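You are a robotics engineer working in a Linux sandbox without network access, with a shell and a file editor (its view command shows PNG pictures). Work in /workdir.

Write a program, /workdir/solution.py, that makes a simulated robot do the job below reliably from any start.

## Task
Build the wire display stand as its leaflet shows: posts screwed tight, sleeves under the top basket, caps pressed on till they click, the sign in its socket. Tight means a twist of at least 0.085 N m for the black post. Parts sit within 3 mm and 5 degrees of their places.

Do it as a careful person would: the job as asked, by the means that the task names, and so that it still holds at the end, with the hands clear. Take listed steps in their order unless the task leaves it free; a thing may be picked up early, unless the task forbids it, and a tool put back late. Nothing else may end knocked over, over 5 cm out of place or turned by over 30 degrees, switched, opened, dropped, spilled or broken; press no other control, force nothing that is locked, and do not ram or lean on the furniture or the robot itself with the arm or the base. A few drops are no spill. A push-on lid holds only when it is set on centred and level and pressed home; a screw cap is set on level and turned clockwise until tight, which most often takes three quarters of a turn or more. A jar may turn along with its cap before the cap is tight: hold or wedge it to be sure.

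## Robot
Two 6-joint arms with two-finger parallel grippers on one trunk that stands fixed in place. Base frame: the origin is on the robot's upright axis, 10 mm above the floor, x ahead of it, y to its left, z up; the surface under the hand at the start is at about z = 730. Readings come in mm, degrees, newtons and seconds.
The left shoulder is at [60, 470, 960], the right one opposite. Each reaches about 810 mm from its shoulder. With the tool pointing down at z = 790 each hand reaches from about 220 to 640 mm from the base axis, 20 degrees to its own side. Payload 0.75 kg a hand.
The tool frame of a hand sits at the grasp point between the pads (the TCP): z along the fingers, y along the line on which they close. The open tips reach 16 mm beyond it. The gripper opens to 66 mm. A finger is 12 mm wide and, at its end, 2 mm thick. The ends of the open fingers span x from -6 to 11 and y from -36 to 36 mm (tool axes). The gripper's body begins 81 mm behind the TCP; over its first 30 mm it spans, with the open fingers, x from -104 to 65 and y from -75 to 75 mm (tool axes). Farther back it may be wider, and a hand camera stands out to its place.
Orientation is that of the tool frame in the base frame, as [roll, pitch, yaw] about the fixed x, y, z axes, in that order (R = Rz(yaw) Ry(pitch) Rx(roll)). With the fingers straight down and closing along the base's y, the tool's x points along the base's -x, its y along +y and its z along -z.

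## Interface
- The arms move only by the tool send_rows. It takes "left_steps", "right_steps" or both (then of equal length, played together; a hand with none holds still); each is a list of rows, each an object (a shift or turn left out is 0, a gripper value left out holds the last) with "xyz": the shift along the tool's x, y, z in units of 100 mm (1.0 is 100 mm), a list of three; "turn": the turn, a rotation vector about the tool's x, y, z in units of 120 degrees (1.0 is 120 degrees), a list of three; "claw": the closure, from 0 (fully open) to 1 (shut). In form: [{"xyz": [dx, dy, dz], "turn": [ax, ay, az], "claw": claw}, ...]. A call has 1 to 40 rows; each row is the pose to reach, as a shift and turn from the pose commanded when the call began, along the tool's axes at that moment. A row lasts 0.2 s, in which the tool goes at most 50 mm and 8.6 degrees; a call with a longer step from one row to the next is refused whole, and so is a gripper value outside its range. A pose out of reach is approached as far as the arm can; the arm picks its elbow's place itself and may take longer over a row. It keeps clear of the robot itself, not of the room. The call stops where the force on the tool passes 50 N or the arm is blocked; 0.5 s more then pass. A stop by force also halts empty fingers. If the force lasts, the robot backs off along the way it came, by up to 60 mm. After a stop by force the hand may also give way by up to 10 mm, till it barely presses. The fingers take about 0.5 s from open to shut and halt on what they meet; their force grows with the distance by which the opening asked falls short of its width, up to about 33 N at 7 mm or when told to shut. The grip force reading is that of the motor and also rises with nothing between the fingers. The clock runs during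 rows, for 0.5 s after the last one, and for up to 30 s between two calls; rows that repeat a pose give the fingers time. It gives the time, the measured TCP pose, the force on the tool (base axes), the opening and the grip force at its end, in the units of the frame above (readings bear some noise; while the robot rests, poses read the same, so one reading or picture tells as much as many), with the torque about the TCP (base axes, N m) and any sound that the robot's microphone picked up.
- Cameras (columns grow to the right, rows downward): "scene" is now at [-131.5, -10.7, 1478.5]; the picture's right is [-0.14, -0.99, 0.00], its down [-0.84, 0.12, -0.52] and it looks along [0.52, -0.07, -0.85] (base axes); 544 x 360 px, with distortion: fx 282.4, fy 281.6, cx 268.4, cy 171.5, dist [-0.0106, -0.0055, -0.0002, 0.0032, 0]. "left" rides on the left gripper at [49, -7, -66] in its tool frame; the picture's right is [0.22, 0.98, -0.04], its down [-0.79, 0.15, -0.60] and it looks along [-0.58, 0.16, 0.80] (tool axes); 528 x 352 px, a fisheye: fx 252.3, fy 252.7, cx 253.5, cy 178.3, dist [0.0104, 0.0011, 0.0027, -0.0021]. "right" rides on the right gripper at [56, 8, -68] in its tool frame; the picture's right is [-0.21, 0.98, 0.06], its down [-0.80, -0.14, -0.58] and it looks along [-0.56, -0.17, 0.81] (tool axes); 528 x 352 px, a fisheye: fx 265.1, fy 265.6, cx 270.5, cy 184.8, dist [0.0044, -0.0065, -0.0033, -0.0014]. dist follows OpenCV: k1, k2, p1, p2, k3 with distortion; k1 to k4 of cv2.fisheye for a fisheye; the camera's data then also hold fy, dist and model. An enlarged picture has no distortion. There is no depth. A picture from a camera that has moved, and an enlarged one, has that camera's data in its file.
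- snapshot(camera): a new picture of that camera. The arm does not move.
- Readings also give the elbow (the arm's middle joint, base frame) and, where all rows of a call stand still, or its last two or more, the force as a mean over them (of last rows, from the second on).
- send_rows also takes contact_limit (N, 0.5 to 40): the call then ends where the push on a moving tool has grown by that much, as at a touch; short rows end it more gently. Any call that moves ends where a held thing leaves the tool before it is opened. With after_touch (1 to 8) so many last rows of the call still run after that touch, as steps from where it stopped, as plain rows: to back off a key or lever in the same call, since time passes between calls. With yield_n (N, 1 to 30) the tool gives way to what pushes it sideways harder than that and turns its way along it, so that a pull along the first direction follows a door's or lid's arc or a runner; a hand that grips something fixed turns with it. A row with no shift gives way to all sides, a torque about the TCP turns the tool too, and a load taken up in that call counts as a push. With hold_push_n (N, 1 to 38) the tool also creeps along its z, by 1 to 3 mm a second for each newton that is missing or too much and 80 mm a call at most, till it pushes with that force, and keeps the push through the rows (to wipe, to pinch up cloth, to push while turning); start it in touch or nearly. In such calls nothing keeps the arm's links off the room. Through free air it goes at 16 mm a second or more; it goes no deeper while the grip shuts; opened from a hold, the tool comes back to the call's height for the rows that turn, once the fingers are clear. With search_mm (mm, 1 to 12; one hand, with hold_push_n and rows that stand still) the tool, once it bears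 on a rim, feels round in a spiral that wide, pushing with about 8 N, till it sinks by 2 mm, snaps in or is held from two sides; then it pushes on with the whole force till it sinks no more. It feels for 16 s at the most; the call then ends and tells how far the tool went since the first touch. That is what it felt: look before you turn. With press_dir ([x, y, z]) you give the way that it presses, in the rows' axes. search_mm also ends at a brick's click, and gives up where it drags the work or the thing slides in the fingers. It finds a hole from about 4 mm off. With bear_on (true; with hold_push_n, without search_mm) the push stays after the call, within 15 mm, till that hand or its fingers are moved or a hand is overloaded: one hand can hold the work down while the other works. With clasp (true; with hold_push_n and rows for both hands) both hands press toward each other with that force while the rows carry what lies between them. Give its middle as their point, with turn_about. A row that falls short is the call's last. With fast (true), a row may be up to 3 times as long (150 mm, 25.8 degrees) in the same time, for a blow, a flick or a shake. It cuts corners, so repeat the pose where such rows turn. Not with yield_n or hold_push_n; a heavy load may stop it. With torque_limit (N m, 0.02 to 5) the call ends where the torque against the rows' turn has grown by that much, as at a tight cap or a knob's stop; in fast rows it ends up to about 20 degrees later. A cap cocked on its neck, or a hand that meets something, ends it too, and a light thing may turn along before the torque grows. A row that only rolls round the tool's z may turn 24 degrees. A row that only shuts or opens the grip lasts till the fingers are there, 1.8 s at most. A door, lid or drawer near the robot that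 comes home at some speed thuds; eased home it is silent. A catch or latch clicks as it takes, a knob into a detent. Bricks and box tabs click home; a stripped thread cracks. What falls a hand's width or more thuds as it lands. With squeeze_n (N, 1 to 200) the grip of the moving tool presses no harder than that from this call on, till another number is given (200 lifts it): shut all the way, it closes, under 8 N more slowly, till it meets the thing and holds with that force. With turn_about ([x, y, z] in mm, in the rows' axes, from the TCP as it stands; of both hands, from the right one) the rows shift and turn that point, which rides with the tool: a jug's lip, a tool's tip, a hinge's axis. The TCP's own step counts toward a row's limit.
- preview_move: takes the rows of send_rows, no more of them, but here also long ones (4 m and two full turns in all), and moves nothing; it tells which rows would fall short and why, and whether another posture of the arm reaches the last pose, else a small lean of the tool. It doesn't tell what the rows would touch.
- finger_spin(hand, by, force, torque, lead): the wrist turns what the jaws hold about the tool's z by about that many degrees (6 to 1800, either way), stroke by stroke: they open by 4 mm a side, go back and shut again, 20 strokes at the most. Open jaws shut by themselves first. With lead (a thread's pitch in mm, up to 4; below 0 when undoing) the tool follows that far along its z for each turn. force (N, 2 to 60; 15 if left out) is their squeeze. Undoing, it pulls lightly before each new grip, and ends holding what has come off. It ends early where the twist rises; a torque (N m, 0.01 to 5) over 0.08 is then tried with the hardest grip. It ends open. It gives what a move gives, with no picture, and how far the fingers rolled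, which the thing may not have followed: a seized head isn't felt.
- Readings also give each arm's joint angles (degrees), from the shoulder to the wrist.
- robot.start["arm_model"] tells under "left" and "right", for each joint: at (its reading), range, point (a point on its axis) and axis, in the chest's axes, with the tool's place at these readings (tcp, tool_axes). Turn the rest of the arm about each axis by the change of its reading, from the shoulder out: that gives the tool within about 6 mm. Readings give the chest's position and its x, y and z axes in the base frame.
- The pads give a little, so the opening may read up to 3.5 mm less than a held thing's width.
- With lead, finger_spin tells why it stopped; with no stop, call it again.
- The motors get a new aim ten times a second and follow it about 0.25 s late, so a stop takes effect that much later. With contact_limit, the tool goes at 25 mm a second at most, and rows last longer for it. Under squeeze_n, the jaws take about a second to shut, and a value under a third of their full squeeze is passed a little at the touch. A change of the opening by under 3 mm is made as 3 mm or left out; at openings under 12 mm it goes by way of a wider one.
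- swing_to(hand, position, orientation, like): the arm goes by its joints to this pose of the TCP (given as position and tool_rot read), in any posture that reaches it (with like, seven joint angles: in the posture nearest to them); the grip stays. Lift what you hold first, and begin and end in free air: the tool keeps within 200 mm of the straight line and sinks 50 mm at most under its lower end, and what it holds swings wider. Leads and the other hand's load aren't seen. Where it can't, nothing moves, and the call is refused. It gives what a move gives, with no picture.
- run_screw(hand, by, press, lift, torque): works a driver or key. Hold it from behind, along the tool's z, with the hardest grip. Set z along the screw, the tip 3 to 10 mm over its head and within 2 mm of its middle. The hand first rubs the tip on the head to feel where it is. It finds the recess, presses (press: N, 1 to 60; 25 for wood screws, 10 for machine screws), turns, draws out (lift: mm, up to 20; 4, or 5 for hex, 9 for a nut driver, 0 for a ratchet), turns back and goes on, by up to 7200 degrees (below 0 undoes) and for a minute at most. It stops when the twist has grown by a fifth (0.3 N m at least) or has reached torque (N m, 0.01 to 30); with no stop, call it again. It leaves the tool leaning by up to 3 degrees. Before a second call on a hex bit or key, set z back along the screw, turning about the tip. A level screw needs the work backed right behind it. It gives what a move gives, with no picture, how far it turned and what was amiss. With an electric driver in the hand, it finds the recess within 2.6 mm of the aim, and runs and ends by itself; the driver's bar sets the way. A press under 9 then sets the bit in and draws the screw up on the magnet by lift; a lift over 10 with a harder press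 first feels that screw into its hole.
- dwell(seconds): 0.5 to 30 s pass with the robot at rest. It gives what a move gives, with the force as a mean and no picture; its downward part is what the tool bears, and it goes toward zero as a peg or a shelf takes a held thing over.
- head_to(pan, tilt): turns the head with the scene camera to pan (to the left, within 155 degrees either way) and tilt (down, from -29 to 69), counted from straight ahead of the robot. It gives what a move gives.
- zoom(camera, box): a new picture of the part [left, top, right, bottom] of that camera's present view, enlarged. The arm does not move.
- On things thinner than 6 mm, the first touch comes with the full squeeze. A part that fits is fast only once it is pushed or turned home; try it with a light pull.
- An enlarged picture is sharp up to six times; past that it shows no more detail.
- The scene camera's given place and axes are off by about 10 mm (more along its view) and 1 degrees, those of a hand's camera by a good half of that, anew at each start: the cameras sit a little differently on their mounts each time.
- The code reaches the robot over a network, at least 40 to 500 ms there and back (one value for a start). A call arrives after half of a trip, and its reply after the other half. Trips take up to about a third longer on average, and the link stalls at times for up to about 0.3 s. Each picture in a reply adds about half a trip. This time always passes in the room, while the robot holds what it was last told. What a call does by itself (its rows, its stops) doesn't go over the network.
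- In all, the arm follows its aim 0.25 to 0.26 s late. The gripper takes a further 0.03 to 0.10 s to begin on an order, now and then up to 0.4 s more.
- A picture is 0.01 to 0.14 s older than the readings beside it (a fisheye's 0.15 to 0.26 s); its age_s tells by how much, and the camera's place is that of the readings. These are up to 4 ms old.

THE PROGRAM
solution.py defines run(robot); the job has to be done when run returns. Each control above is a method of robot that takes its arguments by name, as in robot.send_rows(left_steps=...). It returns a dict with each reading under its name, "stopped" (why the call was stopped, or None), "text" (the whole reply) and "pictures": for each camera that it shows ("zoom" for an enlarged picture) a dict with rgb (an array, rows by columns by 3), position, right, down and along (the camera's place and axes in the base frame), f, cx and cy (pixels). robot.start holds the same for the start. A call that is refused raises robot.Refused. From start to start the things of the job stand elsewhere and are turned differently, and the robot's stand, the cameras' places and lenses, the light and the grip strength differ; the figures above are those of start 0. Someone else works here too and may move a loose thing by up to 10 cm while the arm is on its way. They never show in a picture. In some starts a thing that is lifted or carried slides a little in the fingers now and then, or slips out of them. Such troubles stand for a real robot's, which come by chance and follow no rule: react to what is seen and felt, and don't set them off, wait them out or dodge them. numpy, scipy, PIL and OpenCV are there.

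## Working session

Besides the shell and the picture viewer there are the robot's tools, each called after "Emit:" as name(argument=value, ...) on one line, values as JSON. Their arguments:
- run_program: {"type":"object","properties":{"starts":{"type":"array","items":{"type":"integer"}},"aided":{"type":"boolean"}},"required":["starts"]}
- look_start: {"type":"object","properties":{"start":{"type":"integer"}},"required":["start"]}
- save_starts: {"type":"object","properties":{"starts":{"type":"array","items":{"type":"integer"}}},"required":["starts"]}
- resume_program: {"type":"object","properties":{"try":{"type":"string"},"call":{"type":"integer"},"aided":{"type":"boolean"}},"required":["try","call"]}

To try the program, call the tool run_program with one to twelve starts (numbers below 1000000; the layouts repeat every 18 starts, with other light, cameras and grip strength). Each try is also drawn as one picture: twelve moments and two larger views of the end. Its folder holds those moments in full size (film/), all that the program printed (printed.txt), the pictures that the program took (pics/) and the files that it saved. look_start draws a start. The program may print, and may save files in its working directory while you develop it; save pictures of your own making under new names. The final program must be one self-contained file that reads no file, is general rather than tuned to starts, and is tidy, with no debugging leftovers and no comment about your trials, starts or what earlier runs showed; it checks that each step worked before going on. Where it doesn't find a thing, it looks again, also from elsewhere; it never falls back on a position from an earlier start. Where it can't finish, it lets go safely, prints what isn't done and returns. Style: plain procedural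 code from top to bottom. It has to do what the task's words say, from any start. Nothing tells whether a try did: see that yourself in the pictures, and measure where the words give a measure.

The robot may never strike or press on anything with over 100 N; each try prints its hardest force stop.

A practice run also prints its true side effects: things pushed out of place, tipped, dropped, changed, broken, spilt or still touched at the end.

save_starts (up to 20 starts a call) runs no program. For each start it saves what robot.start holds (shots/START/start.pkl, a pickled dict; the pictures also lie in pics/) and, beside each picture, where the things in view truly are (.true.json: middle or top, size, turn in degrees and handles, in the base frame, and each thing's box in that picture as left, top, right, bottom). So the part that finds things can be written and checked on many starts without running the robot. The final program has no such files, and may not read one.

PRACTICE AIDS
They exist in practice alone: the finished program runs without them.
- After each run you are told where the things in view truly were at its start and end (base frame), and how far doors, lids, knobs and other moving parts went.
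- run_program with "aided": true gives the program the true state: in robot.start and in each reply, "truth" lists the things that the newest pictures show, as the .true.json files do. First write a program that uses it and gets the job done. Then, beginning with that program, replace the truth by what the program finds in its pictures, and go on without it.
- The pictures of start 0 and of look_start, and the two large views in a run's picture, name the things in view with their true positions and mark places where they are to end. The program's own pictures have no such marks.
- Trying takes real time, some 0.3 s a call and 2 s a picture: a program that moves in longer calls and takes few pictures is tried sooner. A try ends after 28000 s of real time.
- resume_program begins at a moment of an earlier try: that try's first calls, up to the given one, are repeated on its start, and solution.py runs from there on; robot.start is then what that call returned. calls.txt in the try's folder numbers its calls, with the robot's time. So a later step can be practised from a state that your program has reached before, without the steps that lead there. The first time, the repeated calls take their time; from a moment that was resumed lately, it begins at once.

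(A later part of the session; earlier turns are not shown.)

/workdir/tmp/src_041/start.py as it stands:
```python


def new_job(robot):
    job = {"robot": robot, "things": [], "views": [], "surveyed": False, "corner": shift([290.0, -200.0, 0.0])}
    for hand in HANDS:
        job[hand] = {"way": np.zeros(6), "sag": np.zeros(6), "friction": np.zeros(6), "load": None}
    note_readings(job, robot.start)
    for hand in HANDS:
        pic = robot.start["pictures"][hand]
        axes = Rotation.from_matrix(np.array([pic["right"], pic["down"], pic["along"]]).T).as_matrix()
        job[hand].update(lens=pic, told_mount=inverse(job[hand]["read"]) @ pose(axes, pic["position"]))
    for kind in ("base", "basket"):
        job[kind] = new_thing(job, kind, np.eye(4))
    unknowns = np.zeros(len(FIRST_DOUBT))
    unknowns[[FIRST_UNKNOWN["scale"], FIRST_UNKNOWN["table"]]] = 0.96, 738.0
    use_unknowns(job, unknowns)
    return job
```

```bash
cd /workdir && cat src/steps.py src/start.py src/shapes.py
```

```text
# ---------------------------------------------------------------- finding things again

def find_shelf(job, shelf, reach):
    """Search for a shelf round the place where it was; the basket may also have come down askew. Tells whether it was found."""
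    hand, kind, state, rods = nearer_hand(job, shelf), shelf["kind"], shelf["state"], rods_of(job, shelf["kind"])
    heights = job["table"] + np.array([0, 20, 40]) if state == "lost" else shelf["pose"][2, 3:]
    levels = pose(rot_z(yaw_of(shelf["pose"])), np.outer(heights, UP) + shelf["pose"][:3, 3] * [1, 1, 0])
    set_grip(job, hand, FULL_OPENING)
    face(job, hand, levels[0, :3, 3], 1.5 * reach + np.array([220, 260, 310]), things=job["things"])
    pic = take_picture(job, hand, around(levels[0], 130 + reach, 130 + reach, 0))
    others = [job["base"]] if kind == "basket" else in_state([job["basket"]], "held")
    hidden, levels = covered_by(job, pic, others * (state != "parked")), inverse(pic["pose"]) @ levels
    fits = [fit_shelf(job, pic, kind, search_level(pic, rods, level, reach, 15 + reach / 4, hidden), (3, 2, 1.5, 1.5), hidden, 0.15)
            for level in levels]
    if kind == "basket" and state != "parked":
        x, y, turn = grid(*[np.arange(-reach, reach + 1, 8)] * 2, np.arange(-36, 37, 6)).T
        guesses = np.vstack(levels[:, None] @ pose(rot_z(turn), np.stack([x, y, 0 * x], -1)))
        frames = [fit["pose"] for fit in fits] + [search_shelf(pic, rods, guesses, hidden, (6, 5, 4, 3, 2.5, 2, 1.5))]
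        fits += [fit_shelf(job, pic, kind, frame, hidden=hidden) for frame in frames]
    fit = max(fits, key=lambda fit: fit["share"])
    frame = pic["pose"] @ fit["pose"]
    note(job, "shelf", kind, fit["share"], pose_gap(frame, shelf["pose"]))  #dev
    if fit["share"] < 0.35:
        return False
    set_pose(job, shelf, frame if kind == "basket" else pose(rot_z(yaw_of(frame)), [*frame[:2, 3], job["table"]]))
    shelf["doubt"] = doubt_of(1.0, 3.0) if kind == "basket" else doubt_of((0.3, 0.3, 1.0), (3, 3, 1.5))
    seen = look(job, [hand], [shelf], outer_points(job, shelf))[0]
    if seen and kind == "basket":
        on_base = inverse(job["base"]["pose"]) @ shelf["pose"]
        shelf["state"] = "parked" if length(on_base[:2, 3]) < 70 and on_base[2, 3] > 30 and tilt_of(on_base) < 5 else "loose"
    return seen


def resting_poses(job, part):
    """The ways in which a part may stand or lie where it is."""
    frame = part["pose"]
    centre = outer_points(job, part).mean(0)
    rots = [frame[:3, :3]]
    if part["kind"] == "sleeve" and part["state"] != "loose":
        return seat(job, "sleeve", part["corner"]) @ shift(np.outer(np.arange(0, ENTRY["sleeve"], 10), UP))
    if part["kind"] == "post" and tilt_of(frame) > 45:
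        rots.append(frame[:3, :3] @ rot_x(180.0))
    if part["kind"] in ("sleeve", "cap") and part["state"] == "loose":
        rots = [np.eye(3), rot_x(180.0), *rot_z(np.arange(0, 360, 30)) @ rot_x(90.0 + 9 * (part["kind"] == "sleeve"))]
    return pose(np.array(rots), centre) @ shift(-apply(inverse(frame), centre))


def identify(job, part):
    """Look closely at a part's place from two sides, and find how it stands or lies. If it is not there, it is lost."""
    hand, state, frames, points = nearer_hand(job, part), part["state"], resting_poses(job, part), outer_points(job, part)
    set_grip(job, hand, FULL_OPENING)
    cameras, pics, choices = [], [], []
    for _ in range(2):
        cameras.append(face(job, hand, points.mean(0), close_distances(points), cameras, [part]))
        pics.append(take_picture(job, hand, points))
    part["state"] = "lost"
    for frame in frames:
        middle = shift(-apply(inverse(frame), points.mean(0)))
        first = measure(job, pics[0], dict(part, pose=frame), doubt_of(3.0 if abs(frame[2, 2]) > 0.7 else 9.0, 4.0, middle))
        second = measure(job, pics[1], dict(part, pose=first["pose"]), doubt_of(3.0, 2.5, middle))
        choices.append((np.mean([fit["share"] * (fit["count"] > 20) for fit in (first, second)]) + 0.02 * frame[2, 2], second["pose"]))
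    share, frame = max(choices, key=lambda choice: choice[0])
    note(job, "identify", part["kind"], np.array([choice[0] for choice in choices]), frame[:3, 3], tilt_of(frame))  #dev
    if share > (0.6 if part["kind"] in ("sleeve", "cap") else 0.45):
        part.update(state=state, pose=frame, doubt=doubt_of(2.0, 1.5))
        observe(job, pics, [part])


def search_table(job):
    """Survey the table anew, and have a close look at each part that turns up in a new place."""
    sure = [(part["kind"], part["pose"]) for part in in_state(things_of(job, *WANTED), "loose")]
    last_seen = np.mean([part["pose"][:2, 3] for part in in_state(job["things"], "lost")], axis=0)
    places = np.vstack([places_to_see(job), np.clip(last_seen + grid((-50, 50), (-50, 50)), (330, job["corner"][1, 3] + 60), (680, 500))])
    views, cameras, ruled_out = [], [], {kind: [] for kind in WANTED}
    for turn in range(6):
        if turn % 2 == 0:
            draw_back(job)
            job["surveyed"] = False
            views += look_over(job, places, cameras)
            job["surveyed"] = True
        read_views(job, views, ruled_out)
        for part in in_state(things_of(job, *WANTED), "loose"):
            same = [frame for kind, frame in sure if kind == part["kind"] and length(frame[:3, 3] - part["pose"][:3, 3]) < 5]
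            if same:
                part["pose"] = same[0]
                continue
            identify(job, part)
            if part["state"] == "lost":
                ruled_out[part["kind"]].append(part["pose"])
            else:
                sure.append((part["kind"], part["pose"]))
        if not in_state(job["things"], "lost"):
            return
    raise Trouble("the %s is nowhere to be seen" % in_state(job["things"], "lost")[0]["kind"])


def draw_back(job):
    """Bring both hands clear of the work. They keep what they carry, and let go of all else."""
    for hand in HANDS:
        thing = job[hand]["load"]
        job[hand]["push"] = 0.0
        if thing:
            set_grip(job, hand, 0.0)
        if thing is job["base"]:
            let_go(job, hand, "loose")
        elif thing and not is_gripping(job, hand, thing["kind"]):
            let_go(job, hand, "lost")
        elif not thing and job[hand]["asked"] == 0:
            set_grip(job, hand, job[hand]["width"] + 12)
    for hand in sorted(HANDS, key=lambda hand: bool(job[hand]["load"])):
        for _ in range(3):
            if clearance(job, hand, true_joints(job, hand), hand_balls(job, hand), obstacles(job)) < 7:
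                rise(job, hand, 22.0)
        park(job, hand)


def recover(job):
    """After a step has gone wrong, draw back and see how things stand now."""
    job["surveyed"] = job["begun"]
    draw_back(job)
    if not job["begun"]:
        return
    for shelf in [job["base"]] + in_state([job["basket"]], "loose", "parked", "lost"):
        if not find_shelf(job, shelf, 120):
            raise Trouble("the %s is nowhere to be seen" % shelf["kind"])
    part = job["at hand"]
    if part["kind"] in WANTED and part["state"] in ("loose", "placed", "seated"):
        identify(job, part)
    if in_state(job["things"], "lost"):
        empty_hands(job)
        search_table(job)


# ---------------------------------------------------------------- the steps of the job

CORNER_ORDER = (0, 3, 1, 2)


def check_parts(job):
    """Have a closer look at the small parts that showed but faintly."""
    for part in in_state(things_of(job, "sleeve", "cap"), "loose"):
        if part["likeness"] < 0.7:
            identify(job, part)
    if in_state(job["things"], "lost"):
        search_table(job)


def make_room(job):
    """Choose the work place. If the posts' holder leaves none, push its near end a little aside."""
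    if choose_work_place(job):
        return
    if not job.get("made room"):
        posts = sorted(things_of(job, "post"), key=lambda post: post["pose"][0, 3])
        drag_by(job, posts[1], 48 * unit(np.cross(UP, posts[-1]["pose"][:3, 3] - posts[0]["pose"][:3, 3])))
        job["made room"] = True
        park(job, "left")
        for post in posts:
            post["state"] = "lost"
        search_table(job)
    if not choose_work_place(job):
        raise Trouble("there is no place for the base where the hands reach all its corners")


def relay(job, thing, plan):
    if plan["cost"] == np.inf:
        raise Trouble("no hand can move the %s as it has to" % thing["kind"])
    take(job, plan["hand"], thing, plan["tool"])
    put(job, plan["hand"], plan["spot"])


def park_basket(job):
    """The basket lies where the hands reach best, so it is laid across the base, clear of the studs, till its turn comes."""
    base, basket = job["base"], job["basket"]
    empty_hands(job)
    for _ in range(3):
        studs = placed_balls(base["pose"], np.insert(CORNERS + UP * STUD_FOOT, 3, 0.0, axis=1) * job["scale"])
        if basket["state"] == "parked" and ball_gaps(studs, thing_prisms(job, "basket", basket["pose"])).min() > 25:
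            job["parking"] = inverse(base["pose"]) @ basket["pose"]
            return
        plan = plan_parking(job)
        job["parking"] = inverse(base["pose"]) @ plan["spot"]
        relay(job, basket, plan)
    raise Trouble("the basket does not stay across the base")


def shift_board(job, way):
    """Slide the board by the sign that stands in it; the parts on it go along."""
    sign = things_of(job, "sign")[0]
    riders = [part for part in in_state(things_of(job, "sleeve", "cap"), "loose") if off_board(job, part["pose"][:3, 3]) < -3]
    unsettle(sign, 2.5, (20, 3, 1))
    if not inspect(job, nearer_hand(job, sign), [sign]):
        raise Trouble("the sign is not where it was")
    went = drag_by(job, sign, way)
    note(job, "board", way, went)  #dev
    for thing in riders + [job["board"]]:
        thing["pose"] = shift(went) @ thing["pose"]
    for part in riders:
        unsettle(part, 0.0, (4, 4, 0))
    return went


def move_parts(job, reserved, is_in_way):
    """Carry the small parts that are in the way to free spots outside the reserved room."""
    for kind in ("sleeve", "cap"):
        for part, corner, _ in pairings(job, kind, CORNER_ORDER):
            if is_in_way(part, ball_gaps(placed_balls(part["pose"], thing_balls(job, kind)), reserved).min()):
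                note(job, "move", kind, part["pose"][:3, 3])  #dev
                relay(job, part, plan_relay(job, part, seat_costs(job, kind, corner), reserved + base_lane(job)))


def base_lane(job):
    """The room that the base needs on its way to its work place."""
    walk = plan_slide(job, obstacles(job, things_of(job, "base", "basket", "sleeve", "cap")))["walk"]
    return [one for frame in [*walk[::3], job["work"]] for one in thing_prisms(job, "basket", frame)]


def taking_cost(job, part, later=False):
    prisms = later_obstacles(job, part["kind"], [part]) if later else obstacles(job, [part])
    return least_costs(job, part["kind"], part["pose"], prisms).min()


def uncover_parts(job):
    """Where the sign keeps the hands from a part behind it, draw the board forward, take the part out and push the board back."""
    empty_hands(job)
    sign, board = things_of(job, "sign")[0], job["board"]
    covered = [part for part in things_of(job, "sleeve", "cap")
               if 0 < part["pose"][0, 3] - sign["pose"][0, 3] < 130 and taking_cost(job, part) > 2 * RELAY_COST]
    if covered and "board home" not in job:
        way = -42 * unit(sign["pose"][:3, 1] * [1, 1, 0] * np.sign(sign["pose"][0, 1]))
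        lane = [box_in(shift(way) @ board["pose"], (0, 0), board["boxes"][0][1], 0, 0, 12)]
        move_parts(job, lane, lambda part, gap: gap < 0 and off_board(job, part["pose"][:3, 3]) > -3
                   and off_board(job, part["pose"][:3, 3] - way) < off_board(job, part["pose"][:3, 3]) - 2)
        home = board["pose"]
        shift_board(job, way)
        job.update({"board home": home, "covered": [part["pose"] for part in covered]})
    if "board home" in job:
        lane = [box_in(frame, (0, 0), board["boxes"][0][1], 0, 0, 12) for frame in (board["pose"], job["board home"])]
        move_parts(job, lane, lambda part, gap: any(length(part["pose"][:3, 3] - frame[:3, 3]) < 15 for frame in job["covered"]))
        shift_board(job, pose_gap(job["board home"], board["pose"])[:3])
        del job["board home"]


def drag_base(job):
    """Draw the base toward its work place by one corner; at that reach it is too heavy to lift."""
    base, basket = job["base"], job["basket"]
    plan = plan_slide(job, obstacles(job, [base, basket]))
    note(job, "walk", plan["hand"], plan["cost"], len(plan["walk"]) // 13, pose_gap(plan["path"][-1], plan["path"][0]), 180 - tilt_of(plan["tool"]))  #dev
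    if plan["cost"] == np.inf:
        raise Trouble("the base cannot be slid to its work place")
    hand = plan["hand"]
    take_hold(job, hand, base, plan["tool"])
    joints = [true_joints(job, hand)]
    for tool in plan["path"][1:] @ inverse(base["held"]):
        tool[2, 3] = true_tool(job, hand)[2, 3] + 1.0
        joints += straight_joints(hand, joints[-1], tool, 6.0)
    if not follow(job, hand, joints[1:], learn=False):
        raise Trouble("the base is stuck")
    settle(job, hand, tool, within=2.0, height=3.0, tries=3)
    note(job, "dragged", hand, job[hand]["width"])  #dev
    let_go(job, hand, "loose")
    rise(job, hand, LIFT["base"])
    if not (find_shelf(job, base, 48) and find_shelf(job, basket, 48)):
        raise Trouble("the base is not where it was slid to")
    note(job, "slid", pose_gap(plan["path"][-1], base["pose"]), off_work_place(job, base["pose"]), pose_gap(base["pose"] @ job["parking"], basket["pose"]))  #dev


def slide_base(job):
    """Clear the base's way and bring it to its work place, in as many goes as it takes."""
    base = job["base"]
    for go in range(10):
        park_basket(job)
        if off_work_place(job, base["pose"]) < 6 + 1.5 * go and upright_costs(job, base["pose"]).min(0).max() < np.inf:
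            base["state"], job["work"] = "fitted", base["pose"]
            return
        move_parts(job, base_lane(job), lambda part, gap: gap < 8 or taking_cost(job, part, True) > taking_cost(job, part) + RELAY_COST)
        drag_base(job)
    raise Trouble("the base does not come to its work place")


def lay_out_parts(job):
    """Move the small parts that could not be carried to the stand from where they are."""
    empty_hands(job)
    for kind in ("sleeve", "cap"):
        for part, corner, cost in pairings(job, kind, CORNER_ORDER):
            if cost > 1.5 * RELAY_COST:
                plan = plan_relay(job, part, seat_costs(job, kind, corner))
                note(job, "lay out", kind, corner, cost, plan["cost"])  #dev
                if plan["cost"] < cost - 2:
                    relay(job, part, plan)


def fetch(job, kind, corner):
    """Get a part for this corner in hand, by way of a spot on the table if need be."""
    if kind in ROUND:
        done = [part["corner"] for part in in_state(things_of(job, kind), "fitted")]
        thing = next(part for part, k, _ in pairings(job, kind, [k for k in CORNER_ORDER if k not in done]) if k == corner)
    else:
        thing = things_of(job, kind)[0]
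    job["at hand"] = thing
    if kind == "sign":
        unsettle(thing, 2.5, (20, 3, 1))
        if not inspect(job, nearer_hand(job, thing), [thing]):
            raise Trouble("the sign is not where it was")
    onward = seat_costs(job, kind, corner if kind in ROUND else None)
    for _ in range(3):
        plan = plan_fetch(job, thing, onward, obstacles(job, [thing]), kind == "sign")
        note(job, "fetch", kind, corner, plan["hand"], plan["cost"], 180 - tilt_of(plan["tool"]))  #dev
        if plan["cost"] < np.inf:
            take(job, plan["hand"], thing, plan["tool"])
            return
        if kind in ROUND:
            relay(job, thing, plan_relay(job, thing, onward))
    raise Trouble("no hand can bring the %s to the stand" % kind)


def loaded_hand(job):
    return next(hand for hand in HANDS if job[hand]["load"])


def fit_part(job, kind, corner=0):
    """Bring a part to its seat and make it fast, going on from wherever an earlier attempt has left it."""
    parts = things_of(job, kind)
    if kind in ROUND and job["attempt"] % 2 == 0:
        empty_hands(job)
    if not in_state(parts, "held", "placed", "seated"):
        fetch(job, kind, corner)
        mark(job, "has-%s%d" % (kind, corner))  #dev
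    if in_state(parts, "held"):
        if kind == "sign" and leaving_costs(job, loaded_hand(job), seat(job, kind), ENTRY[kind] + LOOK_GAP, obstacles(job))[1].min() > 15:
            pass_on(job, loaded_hand(job), seat_costs(job, kind))
        insert(job, loaded_hand(job), corner)
        mark(job, "on-%s%d" % (kind, corner))  #dev
    thing = in_state(parts, "placed", "seated")[0]
    if thing["state"] == "placed" and not is_on_seat(job, thing, 3.5 * (kind in ("post", "cap"))):
        thing["state"] = "loose"
        raise Trouble("the %s has not come onto its seat" % kind)
    thing["state"] = "seated"
    if kind == "post":
        screw_in(job, thing)
    if kind == "cap":
        press_home(job, thing)
    if not is_on_seat(job, thing):
        raise Trouble("the %s does not sit right" % kind)
    thing.update(state="fitted", pose=seat(job, kind, corner) if kind in ROUND else thing["pose"])


# ---------------------------------------------------------------- the whole job

ATTEMPTS = 6
STEPS = [("find how the arms and cameras stand", calibrate, ()), ("find the parts", survey, ()),
         ("check the parts", check_parts, ()), ("choose the work place", make_room, ()), ("lay the basket aside", park_basket, ()),
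         ("free the parts behind the sign", uncover_parts, ()), ("bring the base to the work place", slide_base, ()),
         ("lay out the small parts", lay_out_parts, ())]
STEPS += [("fit %s %d" % (kind, count + 1) if kind in ROUND else "fit the " + kind, fit_part, (kind, corner))
          for kind in ("post", "sleeve", "basket", "cap", "sign") for count, corner in enumerate(CORNER_ORDER[:WANTED.get(kind, 1)])]


def new_job(robot):
    """All that is known of the arms and the things. A thing is lost, loose, held, parked, placed, seated or fitted."""
    kinds = ["base", "basket"] + [kind for kind, count in WANTED.items() for _ in range(count)]
    things = [{"kind": kind, "pose": np.eye(4), "state": "lost" if kind in WANTED else "loose", "doubt": doubt_of(0.3, 1.0)}
              for kind in kinds]
    job = {"robot": robot, "things": things, "base": things[0], "basket": things[1], "at hand": things[0], "fixtures": [],
           "views": [], "surveyed": False, "begun": False, "corner": shift([290.0, -200.0, 0.0]),
           "attempt": 0, "chance": np.random.default_rng(4), "unsure": []}
    for hand in HANDS:
        job[hand] = {"way": np.zeros(6), "sag": np.zeros(6), "friction": np.zeros(6), "load": None, "asked": FULL_OPENING}
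    note_readings(job, robot.start)
    for hand in HANDS:
        pic = robot.start["pictures"][hand]
        axes = Rotation.from_matrix(np.array([pic["right"], pic["down"], pic["along"]]).T).as_matrix()
        job[hand].update(lens=pic, told_mount=inverse(job[hand]["read"]) @ pose(axes, pic["position"]), aim=job[hand]["q"])
    unknowns = np.zeros(len(FIRST_DOUBT))
    unknowns[[FIRST_UNKNOWN["scale"], FIRST_UNKNOWN["table"]]] = 0.96, 738.0
    use_unknowns(job, unknowns)
    return job


def succeeds(job, action, *details):
    """Do something, and say what went wrong if it cannot be done."""
    try:
        action(job, *details)
        return True
    except (Trouble, job["robot"].Refused, ValueError) as trouble:
        print("Setback: %s." % trouble)
        trace(job)  #dev
        return False


def carry_out(job, steps):
    """Take the steps in turn, each again after a setback. Returns those that are left undone."""
    for number, (text, step, details) in enumerate(steps):
        for attempt in range(ATTEMPTS):
            job["attempt"] = attempt
            if (not attempt or succeeds(job, recover)) and succeeds(job, step, *details):
                mark(job, NAMES[[one[0] for one in STEPS].index(text)])  #dev
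                break
        else:
            succeeds(job, draw_back)
            succeeds(job, empty_hands)
            return steps[number:]
    return []


def run(robot):
    job = new_job(robot)
    undone = carry_out(job, STEPS)
    for _ in range(3):
        if succeeds(job, draw_back):
            break
    for doubt in job["unsure"]:
        print("Not sure: %s." % doubt)
    print("Not done: %s." % "; ".join(text for text, _, _ in undone) if undone else "The stand is built.")


# ---------------------------------------------------------------- the kit's shapes, at full size

WANTED = {"sign": 1, "post": 4, "sleeve": 4, "cap": 4}
ROUND = ("post", "sleeve", "cap")
CORNERS = np.array([[110.0, 60.0, 0.0], [-110.0, 60.0, 0.0], [-110.0, -60.0, 0.0], [110.0, -60.0, 0.0]])
SHELF_HEIGHT = 17.7
WIRE_PITCH = 18.5
STUD_FOOT = 58.0
STUD_TOP = 67.0
POST_LENGTH = 150.0
RING_TOP = 98.0
FLANGE = 3.1
SLEEVE_TOP = 26.0
CAP_TOP = 16.0
TONGUE = 10.0
PLATE_FOOT = 26.0
BAND_FOOT = 57.6
SIGN_TOP = 76.0
SOCKET = np.array([0.0, 67.6, 23.6])


def rod(start, end, radius, end_radius=None):
    return [*start, *end, radius, radius if end_radius is None else end_radius]


def lathe(profile, places=(ORIGIN,)):
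    """Upright rods from (bottom, top, bottom radius, top radius) rows."""
    return [rod((x, y, z0), (x, y, z1), r0, r1) for x, y, _ in places for z0, z1, r0, r1 in profile]


def wire_shelf(z):
    rods = [rod((x, -60, z + 4.3), (x, 60, z + 4.3), 1.2) for x in WIRE_PITCH * np.arange(-4, 5)]
    heights = (z + 1.95, z + 21.7)
    xs, ys = np.linspace(-96.6, 96.6, 9), np.linspace(-46.6, 46.6, 5)
    for s in (1, -1):
        for h in heights:
            rods += [rod((-97, 60 * s, h), (97, 60 * s, h), 1.8), rod((110 * s, -47, h), (110 * s, 47, h), 1.8)]
        rods.append(rod((-110, 30 * s, z + 1.8), (110, 30 * s, z + 1.8), 1.8))
        rods += [rod((xs[k], 60 * s, heights[k % 2]), (xs[k + 1], 60 * s, heights[1 - k % 2]), 1.3) for k in range(8)]
        rods += [rod((110 * s, ys[k], heights[k % 2]), (110 * s, ys[k + 1], heights[1 - k % 2]), 1.3) for k in range(4)]
    return rods


SHAPES = {
    "base": lathe([(0, 4.4, 11, 11), (4.4, 16.8, 7.6, 7.6), (16.8, 41.6, 13.4, 13.4), (41.6, STUD_FOOT, 7.8, 7.8)], CORNERS)
    + wire_shelf(SHELF_HEIGHT),
    "basket": lathe([(0, 24.1, 14, 14)], CORNERS) + wire_shelf(0.0),
    "post": lathe([(0, RING_TOP - 1.4, 7.94, 7.94), (RING_TOP - 1.4, RING_TOP, 10.18, 10.18),
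                   (RING_TOP, POST_LENGTH - 0.9, 7.94, 7.94), (POST_LENGTH - 0.9, POST_LENGTH, 7.94, 6.94)]),
    "sleeve": lathe([(0, FLANGE, 13.9, 13.9), (FLANGE, SLEEVE_TOP, 11, 10.14)]),
    "cap": lathe([(0, 12.9, 10.8, 10.8), (12.9, CAP_TOP, 10.8, 8)]),
}


def circle(radius, z):
    return rot_z(np.arange(0, 361, 15.0)) @ [radius, 0, z]


def box_edges(low, high):
    """The twelve edges of a box, each with the ways that the faces on both sides of it look."""
    middle, half = np.add(low, high) / 2, np.subtract(high, low) / 2
    return [(middle + half * (one * first + other * second + np.outer((-1, 1), along)), one * first, other * second)
            for along, first, second in (np.roll(np.eye(3), k, axis=0) for k in range(3)) for one, other in grid((-1, 1), (-1, 1))]


PLATE = box_edges((-50, -1.9, PLATE_FOOT), (50, 1.9, SIGN_TOP))
BAND = [(grid((-49.6, 49.6), (2 * side,), (BAND_FOOT, SIGN_TOP - 0.4))[[0, 1, 3, 2, 0]], [0, side, 0], ORIGIN) for side in (1, -1)]

# Lines of points that show where just one of the two faces beside them looks toward the camera.
LINES = {"post": [(circle(6.94, POST_LENGTH), UP, ORIGIN)],
         "sleeve": [(circle(8.42, SLEEVE_TOP), UP, ORIGIN), (circle(8.42, 0), -UP, ORIGIN)],
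         "cap": [(circle(8, CAP_TOP), UP, ORIGIN), (circle(8.2, 0), -UP, ORIGIN)],
         "plate": PLATE + BAND, "ridge": [(grid((-50, 50), (-2.7, 2.7), (SIGN_TOP,)), UP, ORIGIN)],
         "sign": PLATE + BAND + box_edges((-TONGUE, -1.9, 0), (TONGUE, 1.9, PLATE_FOOT))}
# Points that are red, and the way that their face looks.
PAINT = {"cap": [(circle(5, 16), UP)],
         "sign": [(grid(np.linspace(-47, 47, 20), (2 * side,), (59.3, 73.7)), [0, side, 0]) for side in (1, -1)]}


def rods_of(job, kind):
    return np.array(SHAPES.get(kind, [])).reshape(-1, 8) * job["scale"]


def shape_of(job, kind):
    return rods_of(job, kind), [(line * job["scale"], np.array(faces)) for line, *faces in LINES.get(kind, [])]


def things_of(job, *kinds):
    return [thing for thing in job["things"] if thing["kind"] in kinds]


def in_state(things, *states):
    return [thing for thing in things if thing["state"] in states]


def points_along(rods, spacing):
    """Points on the rods' axes, with the radius there and the length that each stands for."""
    points = []
    for one in rods:
        span = length(one[3:6] - one[:3])
        count = int(np.ceil(span / spacing))
        points += [[*(one[:3] + t * (one[3:6] - one[:3])), one[6], span / count] for t in (np.arange(count) + 0.5) / count]
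    return np.array(points)


def outer_points(job, thing):
    """The corners of a box round a thing."""
    balls = thing_balls(job, thing["kind"])
    return apply(thing["pose"], grid(*zip((balls[:, :3] - balls[:, 3:]).min(0), (balls[:, :3] + balls[:, 3:]).max(0))))
```

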